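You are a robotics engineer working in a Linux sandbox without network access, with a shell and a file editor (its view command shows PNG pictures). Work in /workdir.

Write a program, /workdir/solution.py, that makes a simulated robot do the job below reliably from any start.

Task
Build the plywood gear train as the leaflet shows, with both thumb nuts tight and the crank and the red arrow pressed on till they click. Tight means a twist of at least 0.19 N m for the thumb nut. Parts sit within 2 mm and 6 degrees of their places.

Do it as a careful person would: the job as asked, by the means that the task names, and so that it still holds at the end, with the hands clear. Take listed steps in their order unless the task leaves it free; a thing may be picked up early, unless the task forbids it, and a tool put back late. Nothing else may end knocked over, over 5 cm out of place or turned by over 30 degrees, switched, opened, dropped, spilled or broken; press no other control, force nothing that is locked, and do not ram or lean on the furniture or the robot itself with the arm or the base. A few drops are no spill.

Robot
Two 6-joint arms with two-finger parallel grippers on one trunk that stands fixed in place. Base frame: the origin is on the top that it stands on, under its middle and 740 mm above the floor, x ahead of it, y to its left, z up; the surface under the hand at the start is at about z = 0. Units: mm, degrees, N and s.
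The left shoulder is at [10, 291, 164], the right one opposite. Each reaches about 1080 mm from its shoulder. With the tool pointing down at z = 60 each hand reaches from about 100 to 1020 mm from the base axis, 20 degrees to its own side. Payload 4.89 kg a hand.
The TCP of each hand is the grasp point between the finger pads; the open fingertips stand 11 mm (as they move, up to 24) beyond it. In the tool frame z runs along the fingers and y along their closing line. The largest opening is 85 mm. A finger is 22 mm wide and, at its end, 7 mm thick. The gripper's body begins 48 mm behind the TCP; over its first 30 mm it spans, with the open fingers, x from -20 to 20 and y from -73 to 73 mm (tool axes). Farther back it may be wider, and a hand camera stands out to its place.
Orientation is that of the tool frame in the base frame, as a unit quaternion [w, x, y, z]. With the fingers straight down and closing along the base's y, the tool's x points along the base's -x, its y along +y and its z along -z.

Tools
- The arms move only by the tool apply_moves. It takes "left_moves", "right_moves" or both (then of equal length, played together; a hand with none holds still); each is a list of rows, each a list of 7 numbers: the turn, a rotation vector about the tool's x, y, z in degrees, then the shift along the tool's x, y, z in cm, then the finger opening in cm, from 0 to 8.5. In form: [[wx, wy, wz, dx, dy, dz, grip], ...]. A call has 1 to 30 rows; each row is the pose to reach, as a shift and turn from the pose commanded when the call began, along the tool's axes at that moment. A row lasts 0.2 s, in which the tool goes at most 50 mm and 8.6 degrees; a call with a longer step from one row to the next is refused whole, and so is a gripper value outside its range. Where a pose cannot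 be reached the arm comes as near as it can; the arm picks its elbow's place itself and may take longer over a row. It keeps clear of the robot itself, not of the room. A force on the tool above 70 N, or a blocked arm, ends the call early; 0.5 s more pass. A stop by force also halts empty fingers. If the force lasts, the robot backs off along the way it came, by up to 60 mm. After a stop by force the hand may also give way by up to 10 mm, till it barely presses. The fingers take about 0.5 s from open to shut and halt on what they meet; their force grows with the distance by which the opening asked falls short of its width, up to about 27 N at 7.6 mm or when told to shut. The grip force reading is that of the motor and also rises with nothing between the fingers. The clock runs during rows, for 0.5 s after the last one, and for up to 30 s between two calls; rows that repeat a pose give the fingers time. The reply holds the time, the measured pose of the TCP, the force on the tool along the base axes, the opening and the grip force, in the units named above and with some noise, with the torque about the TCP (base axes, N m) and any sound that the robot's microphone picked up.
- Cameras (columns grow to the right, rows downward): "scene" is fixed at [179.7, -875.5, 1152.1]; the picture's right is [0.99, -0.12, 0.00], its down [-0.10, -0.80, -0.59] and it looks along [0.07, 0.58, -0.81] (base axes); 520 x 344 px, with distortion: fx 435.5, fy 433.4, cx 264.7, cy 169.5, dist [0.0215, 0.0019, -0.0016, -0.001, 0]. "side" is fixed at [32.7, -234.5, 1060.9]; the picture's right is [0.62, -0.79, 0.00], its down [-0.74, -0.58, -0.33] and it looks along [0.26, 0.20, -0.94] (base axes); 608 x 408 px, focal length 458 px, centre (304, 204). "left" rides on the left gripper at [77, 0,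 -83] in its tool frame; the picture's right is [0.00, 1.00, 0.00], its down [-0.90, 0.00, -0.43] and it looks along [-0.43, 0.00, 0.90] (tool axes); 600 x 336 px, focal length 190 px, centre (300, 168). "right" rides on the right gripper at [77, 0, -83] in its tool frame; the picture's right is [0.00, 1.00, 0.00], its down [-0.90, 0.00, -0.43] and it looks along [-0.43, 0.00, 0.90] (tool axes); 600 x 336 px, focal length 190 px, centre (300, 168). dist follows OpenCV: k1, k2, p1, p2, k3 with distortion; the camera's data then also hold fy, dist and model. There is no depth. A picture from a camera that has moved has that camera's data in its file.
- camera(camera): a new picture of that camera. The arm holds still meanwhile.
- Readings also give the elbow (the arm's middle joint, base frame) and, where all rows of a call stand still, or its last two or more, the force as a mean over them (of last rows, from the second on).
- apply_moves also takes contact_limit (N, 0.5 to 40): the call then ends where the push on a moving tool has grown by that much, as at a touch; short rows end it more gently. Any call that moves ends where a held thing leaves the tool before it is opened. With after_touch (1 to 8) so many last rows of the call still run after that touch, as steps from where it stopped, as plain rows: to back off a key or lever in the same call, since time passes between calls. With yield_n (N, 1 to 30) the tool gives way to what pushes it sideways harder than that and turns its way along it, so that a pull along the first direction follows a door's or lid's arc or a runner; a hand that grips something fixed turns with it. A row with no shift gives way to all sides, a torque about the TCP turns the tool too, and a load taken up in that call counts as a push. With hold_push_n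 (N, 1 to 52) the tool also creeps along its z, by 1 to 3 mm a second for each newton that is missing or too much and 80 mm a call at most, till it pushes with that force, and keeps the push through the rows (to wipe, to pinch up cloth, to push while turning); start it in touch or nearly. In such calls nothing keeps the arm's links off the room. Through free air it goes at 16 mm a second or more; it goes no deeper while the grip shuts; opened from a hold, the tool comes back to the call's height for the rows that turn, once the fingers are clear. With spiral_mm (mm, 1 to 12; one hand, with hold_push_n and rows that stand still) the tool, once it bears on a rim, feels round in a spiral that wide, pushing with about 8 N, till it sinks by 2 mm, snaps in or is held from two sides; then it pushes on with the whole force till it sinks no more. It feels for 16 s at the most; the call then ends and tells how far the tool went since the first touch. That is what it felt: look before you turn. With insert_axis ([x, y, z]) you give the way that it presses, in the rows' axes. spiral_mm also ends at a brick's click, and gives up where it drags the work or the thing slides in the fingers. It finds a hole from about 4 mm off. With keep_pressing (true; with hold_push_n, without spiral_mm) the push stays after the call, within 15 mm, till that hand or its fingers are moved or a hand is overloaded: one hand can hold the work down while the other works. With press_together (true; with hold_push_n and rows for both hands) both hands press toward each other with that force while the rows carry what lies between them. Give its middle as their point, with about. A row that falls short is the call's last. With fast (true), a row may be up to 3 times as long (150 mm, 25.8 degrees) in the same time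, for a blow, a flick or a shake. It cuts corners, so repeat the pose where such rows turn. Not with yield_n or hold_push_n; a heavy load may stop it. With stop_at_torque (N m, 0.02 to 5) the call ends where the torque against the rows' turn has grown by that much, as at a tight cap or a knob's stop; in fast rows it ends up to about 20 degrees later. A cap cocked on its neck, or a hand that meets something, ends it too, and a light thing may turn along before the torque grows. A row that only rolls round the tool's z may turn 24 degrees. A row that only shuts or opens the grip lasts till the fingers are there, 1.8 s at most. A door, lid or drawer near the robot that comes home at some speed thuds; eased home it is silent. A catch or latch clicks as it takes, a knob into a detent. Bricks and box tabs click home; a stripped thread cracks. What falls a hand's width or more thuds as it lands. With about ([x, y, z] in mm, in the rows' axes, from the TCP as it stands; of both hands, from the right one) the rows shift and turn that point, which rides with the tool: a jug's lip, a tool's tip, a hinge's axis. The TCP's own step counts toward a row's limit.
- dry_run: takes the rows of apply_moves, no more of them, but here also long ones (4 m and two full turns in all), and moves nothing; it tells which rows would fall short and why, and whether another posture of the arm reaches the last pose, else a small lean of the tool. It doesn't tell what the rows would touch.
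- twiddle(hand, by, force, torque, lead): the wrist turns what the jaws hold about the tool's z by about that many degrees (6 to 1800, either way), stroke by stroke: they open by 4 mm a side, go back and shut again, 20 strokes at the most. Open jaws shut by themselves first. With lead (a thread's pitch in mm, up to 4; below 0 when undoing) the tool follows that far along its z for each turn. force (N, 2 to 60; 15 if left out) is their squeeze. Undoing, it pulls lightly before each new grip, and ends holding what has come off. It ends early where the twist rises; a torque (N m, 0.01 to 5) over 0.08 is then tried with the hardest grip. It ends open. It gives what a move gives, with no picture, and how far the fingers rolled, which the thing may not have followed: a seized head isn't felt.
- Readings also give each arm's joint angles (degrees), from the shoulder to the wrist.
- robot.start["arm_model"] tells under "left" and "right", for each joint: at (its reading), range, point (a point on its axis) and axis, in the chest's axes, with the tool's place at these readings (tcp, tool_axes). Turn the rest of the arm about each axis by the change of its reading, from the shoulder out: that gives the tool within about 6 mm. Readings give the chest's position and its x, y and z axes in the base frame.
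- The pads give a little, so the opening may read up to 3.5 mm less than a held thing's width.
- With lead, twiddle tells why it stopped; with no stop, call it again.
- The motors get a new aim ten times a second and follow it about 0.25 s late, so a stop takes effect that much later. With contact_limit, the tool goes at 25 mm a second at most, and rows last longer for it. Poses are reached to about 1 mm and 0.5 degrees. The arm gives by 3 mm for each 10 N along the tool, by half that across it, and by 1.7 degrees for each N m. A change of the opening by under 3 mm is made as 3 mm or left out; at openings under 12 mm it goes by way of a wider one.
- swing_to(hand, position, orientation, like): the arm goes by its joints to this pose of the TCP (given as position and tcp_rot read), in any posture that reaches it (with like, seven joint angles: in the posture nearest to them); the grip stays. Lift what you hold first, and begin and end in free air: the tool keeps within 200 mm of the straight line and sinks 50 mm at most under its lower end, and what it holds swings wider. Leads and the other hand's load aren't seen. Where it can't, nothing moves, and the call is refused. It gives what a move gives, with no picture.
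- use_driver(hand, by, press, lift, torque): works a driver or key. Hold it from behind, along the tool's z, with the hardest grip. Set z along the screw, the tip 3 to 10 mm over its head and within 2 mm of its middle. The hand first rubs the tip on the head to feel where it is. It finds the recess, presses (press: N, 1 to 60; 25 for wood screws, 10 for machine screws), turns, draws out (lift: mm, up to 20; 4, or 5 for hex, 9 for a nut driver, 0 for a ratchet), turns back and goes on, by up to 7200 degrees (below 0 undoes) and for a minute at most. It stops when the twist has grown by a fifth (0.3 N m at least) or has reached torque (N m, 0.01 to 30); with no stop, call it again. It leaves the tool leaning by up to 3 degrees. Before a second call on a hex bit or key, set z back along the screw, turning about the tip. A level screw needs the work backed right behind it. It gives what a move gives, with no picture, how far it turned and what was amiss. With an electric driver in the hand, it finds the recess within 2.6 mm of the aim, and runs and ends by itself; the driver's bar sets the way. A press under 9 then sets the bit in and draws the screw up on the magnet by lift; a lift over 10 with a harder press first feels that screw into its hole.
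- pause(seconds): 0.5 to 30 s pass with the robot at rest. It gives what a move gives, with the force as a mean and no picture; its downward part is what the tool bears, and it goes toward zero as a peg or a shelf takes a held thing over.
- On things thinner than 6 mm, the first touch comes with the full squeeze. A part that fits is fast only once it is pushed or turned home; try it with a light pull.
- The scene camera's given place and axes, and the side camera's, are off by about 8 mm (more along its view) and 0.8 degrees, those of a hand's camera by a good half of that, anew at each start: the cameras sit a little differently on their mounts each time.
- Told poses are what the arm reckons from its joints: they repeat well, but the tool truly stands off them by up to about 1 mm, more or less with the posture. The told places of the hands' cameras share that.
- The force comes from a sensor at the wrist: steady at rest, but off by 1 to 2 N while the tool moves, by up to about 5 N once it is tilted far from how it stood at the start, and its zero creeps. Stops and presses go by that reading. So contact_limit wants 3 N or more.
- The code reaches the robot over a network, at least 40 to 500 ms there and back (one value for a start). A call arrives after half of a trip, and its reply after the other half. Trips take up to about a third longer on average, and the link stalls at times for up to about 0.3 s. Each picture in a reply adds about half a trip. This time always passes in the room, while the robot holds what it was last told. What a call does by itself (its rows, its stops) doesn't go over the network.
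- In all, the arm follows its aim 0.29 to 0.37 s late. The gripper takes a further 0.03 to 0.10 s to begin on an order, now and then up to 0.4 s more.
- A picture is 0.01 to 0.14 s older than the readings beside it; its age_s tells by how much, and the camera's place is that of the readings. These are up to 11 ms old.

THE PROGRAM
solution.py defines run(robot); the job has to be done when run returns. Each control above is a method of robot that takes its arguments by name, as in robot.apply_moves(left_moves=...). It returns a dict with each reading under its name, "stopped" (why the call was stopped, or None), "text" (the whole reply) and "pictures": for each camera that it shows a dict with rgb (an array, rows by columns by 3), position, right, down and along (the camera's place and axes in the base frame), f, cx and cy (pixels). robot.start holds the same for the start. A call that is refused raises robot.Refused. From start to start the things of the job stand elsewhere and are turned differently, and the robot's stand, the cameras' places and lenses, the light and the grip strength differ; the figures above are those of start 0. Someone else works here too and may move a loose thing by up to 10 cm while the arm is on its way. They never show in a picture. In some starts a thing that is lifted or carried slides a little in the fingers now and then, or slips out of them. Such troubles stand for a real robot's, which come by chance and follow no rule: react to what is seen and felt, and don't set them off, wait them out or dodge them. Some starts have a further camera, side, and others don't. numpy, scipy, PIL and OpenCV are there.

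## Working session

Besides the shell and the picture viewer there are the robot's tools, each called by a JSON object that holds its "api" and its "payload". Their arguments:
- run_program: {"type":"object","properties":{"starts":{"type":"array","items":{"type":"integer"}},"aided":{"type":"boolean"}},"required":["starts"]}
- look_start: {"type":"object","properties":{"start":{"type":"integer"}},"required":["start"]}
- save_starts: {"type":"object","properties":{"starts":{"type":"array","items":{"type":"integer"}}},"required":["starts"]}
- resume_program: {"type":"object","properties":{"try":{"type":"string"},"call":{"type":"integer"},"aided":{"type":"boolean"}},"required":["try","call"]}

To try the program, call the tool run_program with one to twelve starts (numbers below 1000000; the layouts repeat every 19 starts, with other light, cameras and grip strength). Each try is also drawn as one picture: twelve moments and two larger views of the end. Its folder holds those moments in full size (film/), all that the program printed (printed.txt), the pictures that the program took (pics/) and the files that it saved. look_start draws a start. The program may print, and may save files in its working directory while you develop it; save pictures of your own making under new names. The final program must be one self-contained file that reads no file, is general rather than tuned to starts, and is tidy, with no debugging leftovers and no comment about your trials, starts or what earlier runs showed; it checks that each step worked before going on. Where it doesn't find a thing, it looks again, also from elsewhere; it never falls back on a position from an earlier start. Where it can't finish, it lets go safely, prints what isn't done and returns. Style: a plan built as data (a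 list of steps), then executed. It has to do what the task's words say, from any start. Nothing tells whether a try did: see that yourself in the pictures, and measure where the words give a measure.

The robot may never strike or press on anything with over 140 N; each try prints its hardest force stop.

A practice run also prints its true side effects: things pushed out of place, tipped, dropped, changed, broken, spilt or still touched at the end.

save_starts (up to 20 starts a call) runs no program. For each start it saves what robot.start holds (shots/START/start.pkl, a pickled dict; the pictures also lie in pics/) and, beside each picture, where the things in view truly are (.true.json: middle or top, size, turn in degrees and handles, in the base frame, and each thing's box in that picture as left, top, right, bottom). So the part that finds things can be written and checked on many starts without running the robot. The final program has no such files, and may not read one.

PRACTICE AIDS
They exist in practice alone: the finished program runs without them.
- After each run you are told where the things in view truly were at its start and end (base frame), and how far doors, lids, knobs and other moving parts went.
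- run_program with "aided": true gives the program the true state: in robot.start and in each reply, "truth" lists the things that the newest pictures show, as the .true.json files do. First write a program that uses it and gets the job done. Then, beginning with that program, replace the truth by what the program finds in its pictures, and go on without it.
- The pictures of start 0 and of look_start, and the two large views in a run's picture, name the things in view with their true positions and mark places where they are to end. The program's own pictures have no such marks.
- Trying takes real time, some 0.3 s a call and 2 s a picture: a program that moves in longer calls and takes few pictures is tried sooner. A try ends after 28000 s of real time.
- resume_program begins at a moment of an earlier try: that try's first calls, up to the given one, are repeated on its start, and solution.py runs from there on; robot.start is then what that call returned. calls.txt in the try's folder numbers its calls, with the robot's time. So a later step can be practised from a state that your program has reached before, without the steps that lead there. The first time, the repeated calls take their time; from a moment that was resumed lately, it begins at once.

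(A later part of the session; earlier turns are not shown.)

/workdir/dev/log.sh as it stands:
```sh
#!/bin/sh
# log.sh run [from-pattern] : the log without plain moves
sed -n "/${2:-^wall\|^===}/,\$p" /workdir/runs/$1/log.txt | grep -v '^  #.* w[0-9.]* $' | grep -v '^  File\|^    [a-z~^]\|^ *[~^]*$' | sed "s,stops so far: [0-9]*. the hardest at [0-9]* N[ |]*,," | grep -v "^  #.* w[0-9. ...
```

```bash
cd /workdir && sh dev/log.sh 035_start224 "=== step 2 " 200 | sed '/=== step 6/q' | grep -v "base sup\|dry_run\|sups"
```

```text
=== step 2 the drive pinion on the first axle call 144 clock 262.7
 spot 147 0.75 drive pinion c[154.91 543.57  10.79] yaw -106.8 tilt 97.6 ~err[-0.1 -0.4 -0.2] yaw -88 tilt 101
 spot 156 0.77 drive pinion c[154.98 543.37  10.26] yaw -105.8 tilt 97.5 ~err[-0.  -0.6 -0.7] yaw -88 tilt 101
 round 4 drive pinion c[154.73 543.53   7.96] yaw -104.9 tilt 96.9 ~err[-0.3 -0.5 -3. ] yaw -88 tilt 101
 move left interim lean 25/25 worth 0.85 width 14 open 27 daring 0 goal [473.86 236.93  17.84] tilt 97
   felt False miss [ 0.2  0.1 -0.1] 
 load 167 sup 0.47 d [0.9 0.  0. ] [ 0.  -0.  -0.2] drive pinion c[439.6  239.77 103.58] yaw -104.7 tilt 97.0 ~err[-1.4 -0.2  1.6] yaw -89 tilt 97
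  #168 306s  l30 contact=4 p[452.  243.   37.1] F[ 1.4 -0.5  0.6] T[ 0.07  0.12 -0.05] w13.9 stopped in row 30 (left hand): TOUCH
   felt True miss [0.8 0.  2.7] h -20.9
 spot 173 0.61 drive pinion c[441.3  239.52  11.9 ] yaw -87.2 tilt 101.7 ~err[-0.7 -0.5  0.9] yaw -87 tilt 101
 spot 182 0.70 drive pinion c[441.69 240.46  12.18] yaw -86.3 tilt 101.2 ~err[-0.3  0.5  1.2] yaw -87 tilt 101
 round 4 drive pinion c[441.38 239.65  10.89] yaw -87.6 tilt 100.1 ~err[-0.6 -0.3 -0.1] yaw -87 tilt 101
 move left interim lean 36/56 worth -0.14 width 14 open 22 daring 0 goal [440.   231.14   4.53] tilt 15
   felt False miss [-0.1  0.2 -0.2] 
 load 194 sup 0.55 d [1.1 0.  0. ] [ 0. -0.  0.] drive pinion c[440.11 239.49 126.65] yaw 179.8 tilt 15.1 ~err[-0.9  0.5 -0.3] yaw 179 tilt 16
  #195 356s  l29 contact=4 p[445.8 219.7  42.4] F[2.9 0.9 1.6] T[-0.27  0.12  0.3 ] w13.9 stopped in row 29 (left hand): TOUCH
   felt True miss [-0.   0.6  2.2] h 2.5
 spot 200 0.67 drive pinion c[439.24 227.09  34.25] yaw -109.5 tilt 0.0 ~err[-0.8 -0.9  0.2] yaw 178 tilt 0
 round 4 drive pinion c[439.44 227.46  34.25] yaw 178.5 tilt 0.0 ~err[-0.6 -0.5  0.3] yaw 178 tilt 0
 move left direct lean 0/0 worth 2.33 width 14 open 27 daring 0 goal [317.63 202.97  21.8 ] tilt 0
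   felt False miss [0.2 0.4 0.4] 
 load 221 sup 0.64 d [0.4 0.1 0. ] [ 0.  -0.3  0.1] drive pinion c[317.25 202.03 142.12] yaw -96.8 tilt 0.7 ~err[-0.7 -1.  -0.9] yaw -97 tilt 0
   felt False miss [-0.1 -0.1 -0.8] h 52.2
 load 224 sup 0.6 d [-0.   0.1  0. ] [ 0.   0.  -0.1] drive pinion c[317.39 203.    86.52] yaw -96.7 tilt 0.2 ~err[-0.6 -1.  -0.5] yaw -97 tilt 0
  #225 412s  l20 contact=8.0 p[317.7 203.   71.3] F[0.6 0.  0.6] T[-0.04  0.06  0.02] w13.9 stopped in row 19 (left hand): TOUCH
   felt True miss [ 0.  -0.6  6. ] h 21.8
 onpin 228 -0.2 drive pinion c[317.69 202.36  55.8 ] yaw -96.9 tilt 0.1 ~err[-0.3 -0.6 -0.2] yaw -97 tilt 0
 done None local [ 0.08 -0.06 -0.25] spin -0.1 drive pinion c[317.69 202.36  55.8 ] yaw -96.9 tilt 0.1 ~err[-0.3 -0.6 -0.2] yaw -97 tilt 0
=== step 3 the double gear on the second axle call 229 clock 416.0
 spot 232 1.07 double gear c[179.01 289.75   7.5 ] yaw 85.0 tilt 0.0 ~err[-1.  -0.3 -0.5] yaw 85 tilt 0
 move left direct lean 20/20 worth 1.50 width 34 open 47 daring 0 goal [312.77 160.12  21.8 ] tilt 0
   felt False miss [-0.5  0.3 -0.2] 
 load 243 sup 0.57 d [ 0.4 -0.1  0.1] [ 0.  -0.1 -0.3] double gear c[312.69 160.23 115.28] yaw 83.4 tilt 0.2 ~err[-1.3  0.2  0.3] yaw 83 tilt 0
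   felt False miss [ 0.6 -0.3 -0. ] h 69.0
 load 246 sup 0.6 d [-0.1 -0.   0.1] [ 0. -0. -0.] double gear c[312.8  160.29  76.51] yaw 83.4 tilt 0.2 ~err[-1.2  0.3  0.5] yaw 83 tilt 0
  #247 451s  l28 contact=8.0 p[311.6 162.8  54.9] F[1.2 0.5 1.1] T[-0.08  0.14  0.05] w34.0 stopped in row 27 (left hand): TOUCH
   felt True miss [0.2 0.4 6.7] h 22.5
   felt False miss [ 0.1  0.2 -0.3] h 22.5
 onpin 251 0.8 double gear c[312.49 161.11  30.13] yaw 83.4 tilt 0.1 ~err[-1.5  1.1  0.1] yaw 83 tilt 0
 done None local [-0.17 -0.01  0.83] spin 0.0 double gear c[312.49 161.11  30.13] yaw 83.4 tilt 0.1 ~err[-1.5  1.1  0.1] yaw 83 tilt 0
=== step 4 the double gear on the third axle call 252 clock 455.6
 spot 255 1.03 double gear c[363.51 449.77  23.5 ] yaw 103.0 tilt 0.0 ~err[-0.5 -0.2 -0.5] yaw -77 tilt 0
 move left direct lean 0/0 worth 2.24 width 34 open 47 daring 0 goal [307.54 118.63  30.8 ] tilt 0
   felt False miss [ 0.8  0.1 -0.1] 
 load 266 sup 0.67 d [ 0.8 -0.1  0. ] [-0.  -0.4  0.2] double gear c[307.61 119.25 114.99] yaw -96.6 tilt 0.3 ~err[-1.4  1.3 -0. ] yaw 83 tilt 0
   felt False miss [ 0.9 -0.3 -0.9] h 68.1
 load 269 sup 0.69 d [ 0. -0.  0.] [-0.  0. -0.] double gear c[308.14 118.07  75.59] yaw -96.6 tilt 0.2 ~err[-0.9  1.1  0.6] yaw 83 tilt 1
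  #270 494s  l23 contact=8.0 p[307.7 117.4  60.8] F[0.8 0.1 1.5] T[0.   0.08 0.01] w34.0 stopped in row 23 (left hand): TOUCH
   felt True miss [-0.   0.4  5.5] h 30.3
   felt False miss [-0.   0.2 -0.3] h 30.3
 onpin 274 -0.4 double gear c[307.65 118.47  37.95] yaw -96.3 tilt 0.3 ~err[-0.4  0.5 -1.1] yaw 84 tilt 0
 done None local [-0.42 -0.06 -0.35] spin 0.5 double gear c[307.65 118.47  37.95] yaw -96.3 tilt 0.3 ~err[-0.4  0.5 -1.1] yaw 84 tilt 0
=== step 5 the output gear on the fourth axle call 275 clock 498.9
 spot 278 0.55 output gear c[304.37 348.76  41.25] yaw -67.4 tilt 0.0 ~err[-0.6 -0.2  0.2] yaw 33 tilt 0
 round 4 output gear c[304.32 348.73  41.24] yaw -147.3 tilt 0.0 ~err[-0.7 -0.3  0.2] yaw 33 tilt 0
 move left direct lean 0/0 worth 2.31 width 14 open 27 daring 0 goal [302.59  75.75  39.8 ] tilt 0
   felt False miss [0.3 0.4 0.7] 
 load 298 sup 0.53 d [ 0.7 -0.2  0.1] [-0.  -0.4  0.1] output gear c[302.05  76.33 132.94] yaw 82.8 tilt 0.4 ~err[-1.   1.3 -0.1] yaw -97 tilt 0
   felt False miss [-0.6 -0.1 -0.1] h 65.4
 load 301 sup 0.57 d [-0.  -0.   0.1] [-0.  -0.1 -0. ] output gear c[301.79  75.94  90.67] yaw 82.9 tilt 0.1 ~err[-0.2  0.9 -0.3] yaw -97 tilt 0
  #302 541s  l17 contact=8.0 p[302.9  75.   97.7] F[ 0.2  0.  -0.5] T[0.02 0.03 0.  ] w13.9 stopped in row 7 (left hand): TOUCH
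   felt True miss [ 0.2 -0.2 24.4] h 58.2
  #303 551s  l3 hold_pu=8 spiral_=4 insert_=[-0.01 -0.    1.  ] p[303.   73.9  76. ] F[-0.2  0.7  0.5] T[0.   0.05 0.02] w13.6 the left tool went since the first touch: [0.1, -1.6, -3.4] | stopped in 
  #304 552s  l3 contact=8.0 p[303.   73.9  76. ] F[0.2 0.5 0.6] T[-0.04  0.03  0.02] w13.6 stopped in row 3 (left hand): TOUCH
   felt True miss [ 0.  -0.   2.7] h 36.5
   felt False miss [-0.  -0.  -0.3] h 36.5
 onpin 308 -0.5 output gear c[302.93  76.43  64.51] yaw 96.5 tilt 0.1 ~err[-1.1  0.4 -0.5] yaw -84 tilt 0
 done None local [-0.04  0.05 -0.53] spin 13.2 output gear c[302.93  76.43  64.51] yaw 96.5 tilt 0.1 ~err[-1.1  0.4 -0.5] yaw -84 tilt 0
=== step 6 the pillar sleeve on the first post call 309 clock 557.9
```

```bash
cd /workdir && sh dev/log.sh 035_start233 "=== step 2 " 200 | sed '/=== step 6/q' | grep -v "base sup\|dry_run\|sups"; sh dev/log.sh 035_start233 "=== step 11 " 200 | grep "shaft\|point" | head -8
```

```text
=== step 2 the drive pinion on the first axle call 121 clock 221.7
 spot 125 0.77 drive pinion c[411.86 645.37  11.29] yaw -95.4 tilt 103.8 ~err[-0.1  0.4  0.3] yaw 2 tilt 101
 spot 134 0.71 drive pinion c[411.93 645.19  10.98] yaw -96.7 tilt 101.0 ~err[-0.1  0.2 -0. ] yaw 2 tilt 101
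 round 4 drive pinion c[411.9  645.14  10.92] yaw -95.0 tilt 100.7 ~err[-0.1  0.1 -0.1] yaw 2 tilt 101
 move left interim lean 21/65 worth 0.90 width 14 open 27 daring 0 goal [298.86 510.    20.53] tilt 15
   felt False miss [ 0.2 -0.1 -0.4] 
 load 146 sup 0.44 d [-0.4 -0.3 -0. ] [-0.   0.2 -0.4] drive pinion c[289.59 510.56 142.46] yaw 180.0 tilt 15.2 ~err[-0.4 -0.4 -0.5] yaw 89 tilt 16
  #147 277s  l29 contact=4 p[307.9 510.7  55.8] F[ 0.2 -0.7  3.2] T[ 0.05 -0.19 -0.12] w14.0 stopped in row 29 (left hand): TOUCH
   felt True miss [-1.   0.6  2.5] h 18.9
 spot 152 0.64 drive pinion c[298.65 511.55  50.26] yaw -90.8 tilt 0.0 ~err[-0.4  0.6  0.3] yaw 89 tilt 0
 round 4 drive pinion c[298.66 511.53  50.26] yaw -90.7 tilt 0.0 ~err[-0.3  0.5  0.3] yaw 89 tilt 0
 move left direct lean 0/0 worth 2.33 width 14 open 27 daring 0 goal [338.44 165.82  21.8 ] tilt 0
   felt False miss [ 0.1  0.4 -0.1] 
 load 172 sup 0.63 d [ 0.3 -0.1  0. ] [-0.  -0.2  0.2] drive pinion c[336.77 165.57 142.83] yaw -2.0 tilt 0.5 ~err[-0.2 -0.4 -0.2] yaw 178 tilt 0
   felt False miss [-0.7 -0.   0.1] h 53.1
 load 175 sup 0.6 d [ 0. -0.  0.] [-0.  -0.   0.1] drive pinion c[337.67 165.52  87.4 ] yaw -2.1 tilt 0.5 ~err[-0.3 -0.5 -0.6] yaw 178 tilt 0
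  #176 326s  l20 contact=8.0 p[338.1 165.8  71.2] F[ 0.5 -0.5  0.6] T[0.04 0.08 0.02] w14.0 stopped in row 20 (left hand): TOUCH
   felt True miss [-0.3 -0.2  6.4] h 22.2
 onpin 179 -0.1 drive pinion c[338.4  165.62  55.99] yaw -1.6 tilt 0.1 ~err[ 0.4 -0.4 -0. ] yaw 178 tilt 0
 done None local [ 0.1   0.21 -0.06] spin 0.1 drive pinion c[338.4  165.62  55.99] yaw -1.6 tilt 0.1 ~err[ 0.4 -0.4 -0. ] yaw 178 tilt 0
=== step 3 the double gear on the second axle call 180 clock 329.7
 spot 183 1.08 double gear c[197.13  45.97   7.5 ] yaw -175.6 tilt 0.0 ~err[ 0.1 -0.  -0.5] yaw -176 tilt 0
 move left direct lean 0/0 worth 2.24 width 34 open 47 daring 0 goal [295.93 167.03  21.8 ] tilt 0
   felt False miss [ 0.2  0.2 -0.1] 
 load 194 sup 0.62 d [ 0.2 -0.1 -0. ] [-0.  -0.2 -0.1] double gear c[296.1  166.86 115.53] yaw -1.6 tilt 0.4 ~err[ 0.1 -0.1  0.5] yaw -2 tilt 0
   felt False miss [ 0.  -0.3 -0.2] h 68.8
 load 197 sup 0.67 d [ 0. -0. -0.] [ 0. -0. -0.] double gear c[295.73 167.08  76.57] yaw -1.5 tilt 0.4 ~err[0.7 0.1 0.6] yaw -2 tilt 0
  #198 359s  l28 contact=8.0 p[295.5 166.8  93.1] F[-0.3  0.  -0.3] T[-0.02 -0.02  0.01] w34.0 stopped in row 6 (left hand): TOUCH
   felt True miss [ 0.7 -0.4 46.7] h 62.5
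  #199 368s  l3 hold_pu=8 spiral_=4 insert_=[-0.01  0.    1.  ] p[295.1 167.4  51.4] F[ 0.3 -0.7  0.7] T[0.02 0.05 0.01] w34.0 the left tool went since the first touch: [0.3, 0.4, -1.3] | stopped in r
  #200 370s  l4 contact=8.0 p[295.  167.4  51.4] F[ 0.2 -0.4  0.5] T[0.03 0.01 0.02] w34.0 stopped in row 4 (left hand): TOUCH
   felt True miss [-0.1  0.   5. ] h 20.8
   felt False miss [-0.1  0.  -0.3] h 20.8
 onpin 204 0.0 double gear c[295.06 167.37  29.35] yaw -1.8 tilt 0.1 ~err[-0.9  0.4 -0.7] yaw -2 tilt 0
 done None local [-0.16 -0.18  0.05] spin -0.1 double gear c[295.06 167.37  29.35] yaw -1.8 tilt 0.1 ~err[-0.9  0.4 -0.7] yaw -2 tilt 0
=== step 4 the double gear on the third axle call 205 clock 374.4
 spot 209 1.05 double gear c[370.01 404.57  23.51] yaw 135.1 tilt 0.0 ~err[ 0.   0.6 -0.5] yaw 135 tilt 0
 move left direct lean 0/0 worth 2.24 width 34 open 47 daring 0 goal [252.31 168.41  30.8 ] tilt 0
   felt False miss [ 0.6 -0.4  0.1] 
 load 220 sup 0.64 d [-0.4 -0.1 -0. ] [-0.  -0.2 -0. ] double gear c[252.15 168.56 114.44] yaw -1.3 tilt 0.2 ~err[ 0.1  0.6 -0.6] yaw -1 tilt 0
   felt False miss [ 0.5  0.  -0.8] h 68.2
 load 223 sup 0.67 d [ 0.  -0.  -0.1] [-0. -0. -0.] double gear c[253.6  168.57  75.99] yaw -1.8 tilt 0.2 ~err[ 0.6  0.6 -0. ] yaw -2 tilt 0
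  #224 420s  l23 contact=8.0 p[252.9 168.   62. ] F[0.  0.  1.7] T[-0.03 -0.01  0.  ] w34.0 stopped in row 23 (left hand): TOUCH
   felt True miss [ 0.  -0.2  6.4] h 31.2
   felt False miss [ 0.  -0.1 -0.3] h 31.2
 onpin 228 0.5 double gear c[253.36 168.31  38.76] yaw -1.8 tilt 0.1 ~err[ 0.4  0.3 -0.2] yaw -2 tilt 0
 done None local [-0.24 -0.02  0.45] spin -0.2 double gear c[253.36 168.31  38.76] yaw -1.8 tilt 0.1 ~err[ 0.4  0.3 -0.2] yaw -2 tilt 0
=== step 5 the output gear on the fourth axle call 229 clock 424.6
 spot 233 0.69 output gear c[218.98 280.2   25.25] yaw -0.6 tilt 0.0 ~err[-0.   0.2  0.2] yaw 0 tilt 0
 round 4 output gear c[219.01 280.18  25.25] yaw 79.6 tilt 0.0 ~err[-55.   10.2   0.2] yaw 0 tilt 0
 move left direct lean 10/10 worth 2.16 width 14 open 27 daring 0 goal [210.53 169.51  39.8 ] tilt 0
TROUBLE #247 the output gear seems to have moved
the output gear on the fourth axle: the output gear seems to have moved
 spot 251 0.66 output gear c[273.62 269.73  25.25] yaw -159.8 tilt 0.0 ~err[-0.4 -0.3  0.2] yaw 0 tilt 0
 spot 254 0.64 output gear c[273.64 269.89  25.25] yaw -159.8 tilt 0.0 ~err[-0.4 -0.1  0.2] yaw 0 tilt 0
 spot 263 0.71 output gear c[273.64 269.88  25.25] yaw -159.8 tilt 0.0 ~err[-0.4 -0.1  0.2] yaw 0 tilt 0
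 round 4 output gear c[273.64 269.88  25.25] yaw -179.8 tilt 0.0 ~err[-0.4 -0.1  0.2] yaw 0 tilt 0
 move left direct lean 0/0 worth 2.31 width 14 open 27 daring 0 goal [210.53 169.51  39.8 ] tilt 0
   felt False miss [-0.2 -0.3 -0.2] 
 load 274 sup 0.57 d [0.1 0.  0. ] [ 0.1 -0.2 -0.3] output gear c[210.96 169.48 133.33] yaw 178.9 tilt 0.2 ~err[-0.  -0.5 -0.7] yaw -1 tilt 0
   felt False miss [ 0.4  0.4 -0.2] h 65.3
 load 277 sup 0.61 d [-0. -0. -0.] [0.1 0.1 0.1] output gear c[210.66 169.66  90.55] yaw 178.4 tilt 0.4 ~err[-0.3 -0.3 -0.5] yaw -2 tilt 1
  #278 500s  l17 contact=8.0 p[211.  169.6  96.9] F[-0.3  0.1 -0.1] T[-0.04 -0.05  0.  ] w14.0 stopped in row 7 (left hand): TOUCH
   felt True miss [ 0.8 -0.  24.2] h 58.0
  #279 509s  l3 hold_pu=8 spiral_=4 insert_=[0. 0. 1.] p[210.6 170.2  75.5] F[0.4 0.1 1. ] T[0.03 0.04 0.01] w14.0 the left tool went since the first touch: [0.1, 0.9, -3.0] | stopped in row 3 (left h
  #280 510s  l3 contact=8.0 p[210.6 170.2  75.5] F[0.2 0.2 1.3] T[0.   0.02 0.01] w14.0 stopped in row 3 (left hand): TOUCH
   felt True miss [0.  0.  2.8] h 36.6
   felt False miss [ 0.   0.  -0.3] h 36.6
 onpin 284 0.1 output gear c[210.24 170.25  65.18] yaw -174.5 tilt 0.1 ~err[0.2 0.3 0.2] yaw 6 tilt 0
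 done None local [0.08 0.25 0.13] spin 7.5 output gear c[210.24 170.25  65.18] yaw -174.5 tilt 0.1 ~err[0.2 0.3 0.2] yaw 6 tilt 0
=== step 6 the pillar sleeve on the first post call 285 clock 515.3
 shaft 456 output gear c[209.69 173.22  65.18] yaw -174.3 tilt 0.1 ~err[0.7 0.2 0.2] yaw 6 tilt 0
 point 514 False arrow c[209.98 184.1   86.92] yaw 178.7 tilt 0.0 ~err[-0.   0.1  0.9] yaw 179 tilt 0 base yaw 178.2
 shaft 524 drive pinion c[337.27 169.51  55.99] yaw -53.9 tilt 0.1 ~err[ 0.3  0.5 -0. ] yaw 126 tilt 0
 point 577 True arrow c[209.89 184.64  86.9 ] yaw 178.3 tilt 0.0 ~err[0.9 0.6 0.9] yaw -176 tilt 0 base yaw 178.3
 point 596 True crank c[337.94 180.06  92.99] yaw 178.4 tilt 0.2 ~err[6.9 1.1 2. ] yaw -148 tilt 0 base yaw 178.2
 point 617 True arrow c[210.1  184.18  86.91] yaw 178.1 tilt 0.1 ~err[1.1 0.2 0.9] yaw -176 tilt 0 base yaw 178.3
 point 638 True crank c[338.75 180.51  92.98] yaw 178.3 tilt 0.4 ~err[6.8 0.5 2. ] yaw -151 tilt 0 base yaw 178.2
 point 658 True arrow c[210.22 184.5   86.9 ] yaw 178.2 tilt 0.1 ~err[2.2 0.5 0.9] yaw -175 tilt 0 base yaw 178.1
```

```bash
cd /workdir && for b in 027 030 031 034 035; do echo "== $b: runs $(ls -d runs/${b}_* | wc -l) spirals $(cat runs/${b}_*/log.txt | grep -c 'spiral_=')"; for r in runs/${b}_*; do awk -v r=$r '/^=== step/{s=$3} /spiral_=/{printf "%s:s%s ", substr(r,15), s}' $r/log.txt; done; echo; done; for r in 228 229; do echo == $r; sh dev/log.sh 035_start$r "" 330 | grep -B4 -A3 "passed its limit"; done
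```

```text
== 027: runs 9 spirals 20
101:s3 101:s5 101:s7 103:s1 103:s2 103:s3 106:s0 106:s4 106:s5 111:s6 113:s3 113:s6 113:s11 96:s3 98:s3 98:s4 99:s2 99:s3 99:s4 99:s6 
== 030: runs 8 spirals 12
104:s6 132:s1 132:s2 132:s7 137:s7 145:s7 146:s3 146:s4 146:s5 146:s6 146:s10 149:s4 
== 031: runs 12 spirals 43
201:s8 201:s8 202:s0 202:s4 202:s11 203:s3 203:s5 203:s6 203:s8 203:s8 203:s8 203:s8 203:s8 203:s8 203:s8 203:s8 203:s8 203:s8 203:s8 203:s8 203:s8 203:s8 203:s8 203:s8 203:s8 203:s8 203:s11 203:s11 203:s11 204:s1 204:s4 205:s12 206:s0 207:s1 207:s3 207:s7 208:s1 208:s7 208:s8 208:s11 210:s0 210:s1 211:s3 
== 034: runs 12 spirals 26
212:s5 212:s6 212:s9 212:s10 213:s0 214:s4 214:s5 215:s3 216:s0 216:s1 217:s0 217:s0 217:s8 217:s11 218:s6 219:s3 219:s7 220:s0 220:s4 220:s7 221:s2 221:s4 222:s1 222:s4 222:s5 223:s6 
== 035: runs 12 spirals 23
224:s5 225:s4 225:s5 226:s1 226:s4 226:s7 226:s8 227:s0 227:s6 227:s11 228:s0 228:s5 230:s7 231:s6 231:s11 233:s1 233:s3 233:s5 233:s7 234:s0 234:s3 239:s2 239:s4 
== 228
 load 93 sup 0.41 d [ 0.   0.1 -0. ] [ 0.  -0.1  0. ] short spacer c[266.52 -34.92  72.94] yaw -115.2 tilt 0.2 ~err[-1.5  0.1 -3.1] yaw 57 tilt 0
 base sup [0.62, 0.62, 0.62, 0.41, 0.4] d [ 0.04 -0.32] -0.00 err[-0.2 -0.1 -0. ] yaw 170 tilt 0
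  #94 185s  l28 contact=8.0 p[268.2 -35.   86.5] F[0.  0.3 1. ] T[-0.01 -0.01 -0.01] w18.2 stopped in row 8 (left hand): TOUCH
   felt True miss [-0.   0.3 45. ] h 60.8
  #95 192s  l3 hold_pu=8 spiral_=4 insert_=[-0.  0.  1.] p[265.3 -34.9  44.9] F[-0.2  0.4  1.1] T[ 0.01  0.05 -0.01] w18.2 the left tool went since the first touch: [-2.9, 0.1, -41.9] | stopped in row 3 (left hand): the force on the tool passed its limit at 70 N (the readings are from after the stop)
  #96 193s  l3 contact=8.0 p[264.8 -34.7  44.8] F[ 0.7 -0.2  0.1] T[-0.01  0.02 -0.02] w18.2 stopped in row 1 (left hand): the force on the tool passed its limit at 70 N (the readings are from after the stop)
   felt True miss [-0.5  0.2  3.3] h 19.1
 base sup [0.52, 0.38, 0.52, 0.29, 0.33] d [-0.9  0.2] -0.03 err[-0.1  0.1  0. ] yaw 170 tilt 0
 onpin 99 0.6 short spacer c[265.   -35.12  26.92] yaw -115.1 tilt 0.0 ~err[-0.  -0.1 -0.1] yaw 57 tilt 0
== 229
 base sup [0.62, 0.62, 0.62, 0.42, 0.34] d [-0.09  0.32] 0.02 err[0.  0.7 0. ] yaw -87 tilt 0
   felt False miss [ 0.8 -0.4  0.2] h 53.2
 load 145 sup 0.48 d [0.2 0.  0. ] [ 0.  -0.3 -0. ] drive pinion c[305.67 101.22  87.57] yaw -87.0 tilt 0.4 ~err[ 0.7  0.2 -0.4] yaw 93 tilt 0
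 base sup [0.64, 0.64, 0.64, 0.38, 0.37] d [0.15 0.1 ] -0.02 err[0.2 0.8 0. ] yaw -87 tilt 0
  #146 291s  l20 contact=8.0 p[304.4 101.7  71.7] F[-0.9 -0.1 -0.5] T[ 0.03 -0.1   0.01] w13.9 stopped in row 20 (left hand): the force on the tool passed its limit at 70 N (the readings are from after the stop)
   felt True miss [-0.3 -0.1  6. ] h 21.8
 base sup [0.54, 0.39, 0.54, 0.34, 0.36] d [-0.56  0.2 ] 0.17 err[-0.4 -0.1 -0. ] yaw -87 tilt 0
 onpin 149 0.2 drive pinion c[304.69 101.7   56.21] yaw -86.9 tilt 0.1 ~err[-0.3  0.7  0.2] yaw 93 tilt 0
```

```bash
cd /workdir && sh dev/log.sh 035_start230 "=== step 10 " 330 | grep -v "base sup"
```

```text
=== step 10 the thumb nut tight on the second post call 446 clock 987.9
 spot 449 0.85 thumb nut c[ 231.92 -100.68    6.  ] yaw 131.7 tilt 0.0 ~err[-0.1  0.3 -0. ] yaw -169 tilt 0
 round 4 thumb nut c[ 232.05 -100.33    6.  ] yaw 130.9 tilt 0.0 ~err[0.  0.7 0. ] yaw -169 tilt 0
   sups walk_round [0.47, 0.21] 
 move right direct lean 0/0 worth 1.91 width 25 open 38 daring 0 goal [119.53  41.2   62.  ] tilt 0
  #463 dry_run every row is in reach
   felt False miss [ 0.4 -0.1  0. ] 
   sups seize [0.64, 0.53] 
  #466 1019s  r4  p[232.4 -97.4 116.5] F[ 0.  -0.4 -0.7] T[ 0.08 -0.01  0.01] w0.0 stopped in row 4 (right hand): the held thing left the tool
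TROUBLE #466 the thumb nut slipped out of the fingers
the thumb nut tight on the second post: the thumb nut slipped out of the fingers
 spot 470 0.66 thumb nut c[ 262.43 -102.05    6.  ] yaw 130.2 tilt 180.0
 spot 473 0.53 thumb nut c[ 262.41 -102.07    6.  ] yaw 128.9 tilt 180.0
 round 4 thumb nut c[ 262.22 -102.18    6.  ] yaw 130.8 tilt 180.0
   sups walk_round [0.42, 0.23] 
 move right interim lean 30/60 worth -0.06 width 25 open 38 daring 0 goal [ 458.   -260.2    21.49] tilt 90
  #487 dry_run every row is in reach
   felt False miss [0.6 0.2 0.1] 
   sups seize [0.45, 0.42] 
 load 493 sup 0.36 d [ 0.2 -0.  -0. ] [ 0.  -0.5 -0.5] thumb nut c[ 454.68 -254.88  111.48] yaw 29.4 tilt 90.7 ~err[-0.3  0.1 -0.5] yaw -150 tilt 90
   felt False miss [0.1 0.6 0.2] h 12.7
 spot 499 0.75 thumb nut c[ 444.15 -235.12    6.  ] yaw 79.5 tilt 180.0 ~err[ 0.2 -0.1 -0. ] yaw -157 tilt 180
 round 4 thumb nut c[ 444.05 -235.15    6.  ] yaw 81.2 tilt 180.0 ~err[ 0.  -0.1 -0. ] yaw -157 tilt 180
   sups walk_round [0.48, 0.27] 
 move right interim lean 60/30 worth 0.26 width 25 open 38 daring 0 goal [ 455.  -249.    15.6] tilt 90
  #510 1131s  r20  p[ 503.  -244.4  203.6] F[-5.3  1.6  3.7] T[-0.13 -0.83  0.11] w38.7 stopped in row 20 (right hand): the force on the tool passed its limit at 70 N (the readings are from after the stop)
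TROUBLE #510 the right hand met something on its way
the thumb nut tight on the second post: the right hand met something on its way
 spot 513 0.73 thumb nut c[ 444.23 -235.16    6.  ] yaw 81.4 tilt 180.0 ~err[ 0.2 -0.2 -0. ] yaw -157 tilt 180
 round 4 thumb nut c[ 444.06 -235.15    6.  ] yaw 82.7 tilt 180.0 ~err[ 0.1 -0.2  0. ] yaw -157 tilt 180
   sups walk_round [0.51, 0.28] 
 move right interim lean 60/30 worth 0.26 width 25 open 38 daring 0 goal [ 455.   -249.     15.49] tilt 90
  #524 1164s  r26  p[ 502.5 -226.6  237.3] F[-4.   1.2  4.7] T[ 0.04 -0.85  0.26] w38.7 stopped in row 24 (right hand): the force on the tool passed its limit at 70 N (the readings are from after the stop)
TROUBLE #524 the right hand met something on its way
the thumb nut tight on the second post: the right hand met something on its way
 spot 527 0.71 thumb nut c[ 444.08 -235.16    6.  ] yaw 82.4 tilt 180.0 ~err[ 0.1 -0.2 -0. ] yaw -157 tilt 180
 round 4 thumb nut c[ 444.27 -235.15    6.  ] yaw 82.3 tilt 180.0 ~err[ 0.3 -0.1  0. ] yaw -157 tilt 180
   sups walk_round [0.49, 0.29] 
 move right interim lean 60/30 worth 0.26 width 25 open 38 daring 0 goal [ 455.   -249.     15.49] tilt 90
  #538 1197s  r27  p[ 502.4 -227.8  227.3] F[-3.5  1.5  4. ] T[ 0.   -0.75  0.27] w38.7 stopped in row 26 (right hand): the force on the tool passed its limit at 70 N (the readings are from after the stop)
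TROUBLE #538 the right hand met something on its way
the thumb nut tight on the second post: the right hand met something on its way
  #539 1199s  r8  p[ 489.1 -229.1  182.2] F[-3.9 -0.3  4.1] T[ 0.07 -0.7   0.01] w38.7 stopped in row 5 (right hand): the force on the tool passed its limit at 106 N (the readings are from after the stop)
TROUBLE #539 the right hand met something on its way
the thumb nut tight on the second post: the right hand met something on its way
 spot 542 0.70 thumb nut c[ 444.2  -234.94    6.  ] yaw 82.4 tilt 180.0 ~err[ 0.2  0.1 -0. ] yaw -157 tilt 180
 round 4 thumb nut c[ 444.27 -235.17    6.  ] yaw 82.5 tilt 180.0 ~err[ 0.3 -0.2  0. ] yaw -157 tilt 180
   sups walk_round [0.5, 0.29] 
 move right interim lean 60/30 worth 0.26 width 25 open 38 daring 0 goal [ 455.  -249.    15.6] tilt 90
  #553 1232s  r30  p[ 511.5 -242.2  177.4] F[-4.7  1.2  3.4] T[-0.12 -0.78  0.09] w38.7 stopped in row 30 (right hand): the force on the tool passed its limit at 92 N (the readings are from after the stop)
TROUBLE #553 the right hand met something on its way
the thumb nut tight on the second post: the right hand met something on its way
 spot 556 0.74 thumb nut c[ 443.99 -235.15    6.  ] yaw 83.3 tilt 180.0 ~err[-0.  -0.1 -0. ] yaw -157 tilt 180
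 round 4 thumb nut c[ 444.06 -235.18    6.  ] yaw 82.8 tilt 180.0 ~err[ 0.1 -0.2  0. ] yaw -157 tilt 180
   sups walk_round [0.51, 0.29] 
 move right interim lean 60/30 worth 0.26 width 25 open 38 daring 0 goal [ 455.  -249.    15.6] tilt 90
  #567 1264s  r22  p[ 491.5 -197.9  244.9] F[-1.   1.   2.3] T[ 0.17 -0.31  0.17] w38.7 stopped in row 21 (right hand): the force on the tool passed its limit at 80 N (the readings are from after the stop)
TROUBLE #567 the right hand met something on its way
the thumb nut tight on the second post: the right hand met something on its way
 spot 570 0.71 thumb nut c[ 443.95 -235.36    6.  ] yaw 83.6 tilt 180.0 ~err[-0.  -0.4 -0. ] yaw -157 tilt 180
 round 4 thumb nut c[ 444.23 -235.2     6.  ] yaw 82.8 tilt 180.0 ~err[ 0.2 -0.2 -0. ] yaw -157 tilt 180
   sups walk_round [0.47, 0.26] 
 move right interim lean 60/30 worth 0.26 width 25 open 38 daring 0 goal [ 455.   -249.     15.49] tilt 90
  #581 1298s  r30  p[ 502.6 -226.8  203.8] F[-4.   2.4  3.6] T[-0.05 -0.73  0.38] w38.7 stopped in row 30 (right hand): the force on the tool passed its limit at 70 N (the readings are from after the stop)
TROUBLE #581 the right hand met something on its way
the thumb nut tight on the second post: the right hand met something on its way
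Stopped, because the thumb nut tight on the second post went wrong 8 times. Not done: the thumb nut tight on the second post; the arrow pressed on the output gear; the crank pressed on the drive pinion.
END clock 1300.7 cpu 208 MB 343
```

```bash
cd /workdir && sh dev/log.sh 035_start224 "TROUBLE #1231" 200 | grep -v "base sup\|dry_run\|sups\|felt"; head -c 600 runs/035_start230/calls.txt; echo; grep -n "^510\|^ *510" runs/035_start230/calls.txt | cut -c1-400; sed -n '/=== step 10/,$p' runs/035_start230/log.txt | sed -n '/#505/,/#513/p' | cut -c1-200; grep "^wall\| found.*leaflet" runs/035_start230/log.txt | cut -c1-200; ls shots/2/pics pics | head -30
```

```text
TROUBLE #1231 the arrow and the crank do not point the same way
the crank pressed on the drive pinion: the arrow and the crank do not point the same way
 point 1250 True arrow c[289.15  77.64  88.2 ] yaw -95.0 tilt 0.3 ~err[0.2 1.6 2.2] yaw -89 tilt 0 base yaw -95.3
 point 1269 True crank c[300.84 205.72  93.39] yaw -95.0 tilt 0.7 ~err[-1.2  8.7  2.4] yaw -58 tilt 0 base yaw -95.3
 point 1288 True arrow c[287.32  77.67  88.19] yaw -95.2 tilt 0.4 ~err[-1.7  1.7  2.2] yaw -89 tilt 0 base yaw -95.3
 point 1297 False crank c[300.46 205.7   93.39] yaw -94.8 tilt 0.7 ~err[-1.5  7.7  2.4] yaw -60 tilt 0 base yaw -95.1
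 point 1307 False arrow c[287.17  76.99  88.19] yaw -94.7 tilt 0.4 ~err[-1.8 -0.   2.2] yaw -95 tilt 0 base yaw -95.3
 point 1316 False crank c[300.65 205.84  93.39] yaw -95.2 tilt 0.7 ~err[-1.3  7.8  2.4] yaw -60 tilt 0 base yaw -95.5
 done None local [-1.52  0.88  2.84] spin 0.3 crank c[300.65 205.84  93.39] yaw -95.2 tilt 0.7 ~err[-1.3  7.8  2.4] yaw -60 tilt 0
The gear train is built.
END clock 2753.3 cpu 140 MB 347
1 1.0 s apply_moves
2 1.9 s apply_moves
3 4.3 s apply_moves
4 6.5 s apply_moves
5 7.6 s pause
6 7.7 s camera
7 8.8 s pause
8 8.9 s camera
9 12.6 s apply_moves
10 15.9 s apply_moves
11 17.0 s pause
12 17.1 s camera
13 20.3 s apply_moves
14 21.4 s pause
15 21.5 s camera
16 24.7 s apply_moves
17 25.8 s pause
18 25.9 s camera
19 32.7 s apply_moves
20 34.3 s apply_moves
21 35.4 s pause
22 35.4 s camera
23 42.3 s apply_moves
24 44.2 s apply_moves
25 45.3 s pause
26 45.4 s camera
27 47.2 s apply_moves
28 48.3 s pause
29 48.4 s camera
30 50.2 s apply_moves
31 51.3 s pause
32 51.4 s camera
33 53.2 s ap
510:510 1131.0 s apply_moves
wall 682.0 [('left', array([ -1.44,   2.27, -10.95]), array([-0.34,  0.17,  0.06])), ('right', array([-0.19,  1.19, -5.57]), array([-0.5 ,  0.32, -0.06]))]
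 found leaflet c[762.37 407.52 131.36] yaw -89.7 tilt 0.0 ~err[199.4 406.5  -1.6] yaw -91 tilt 0
pics:

shots/2/pics:
000_left.json
000_left.png
000_left.true.json
000_right.json
000_right.png
000_right.true.json
000_scene.json
000_scene.png
000_scene.true.json
000_side.json
000_side.png
000_side.true.json
```

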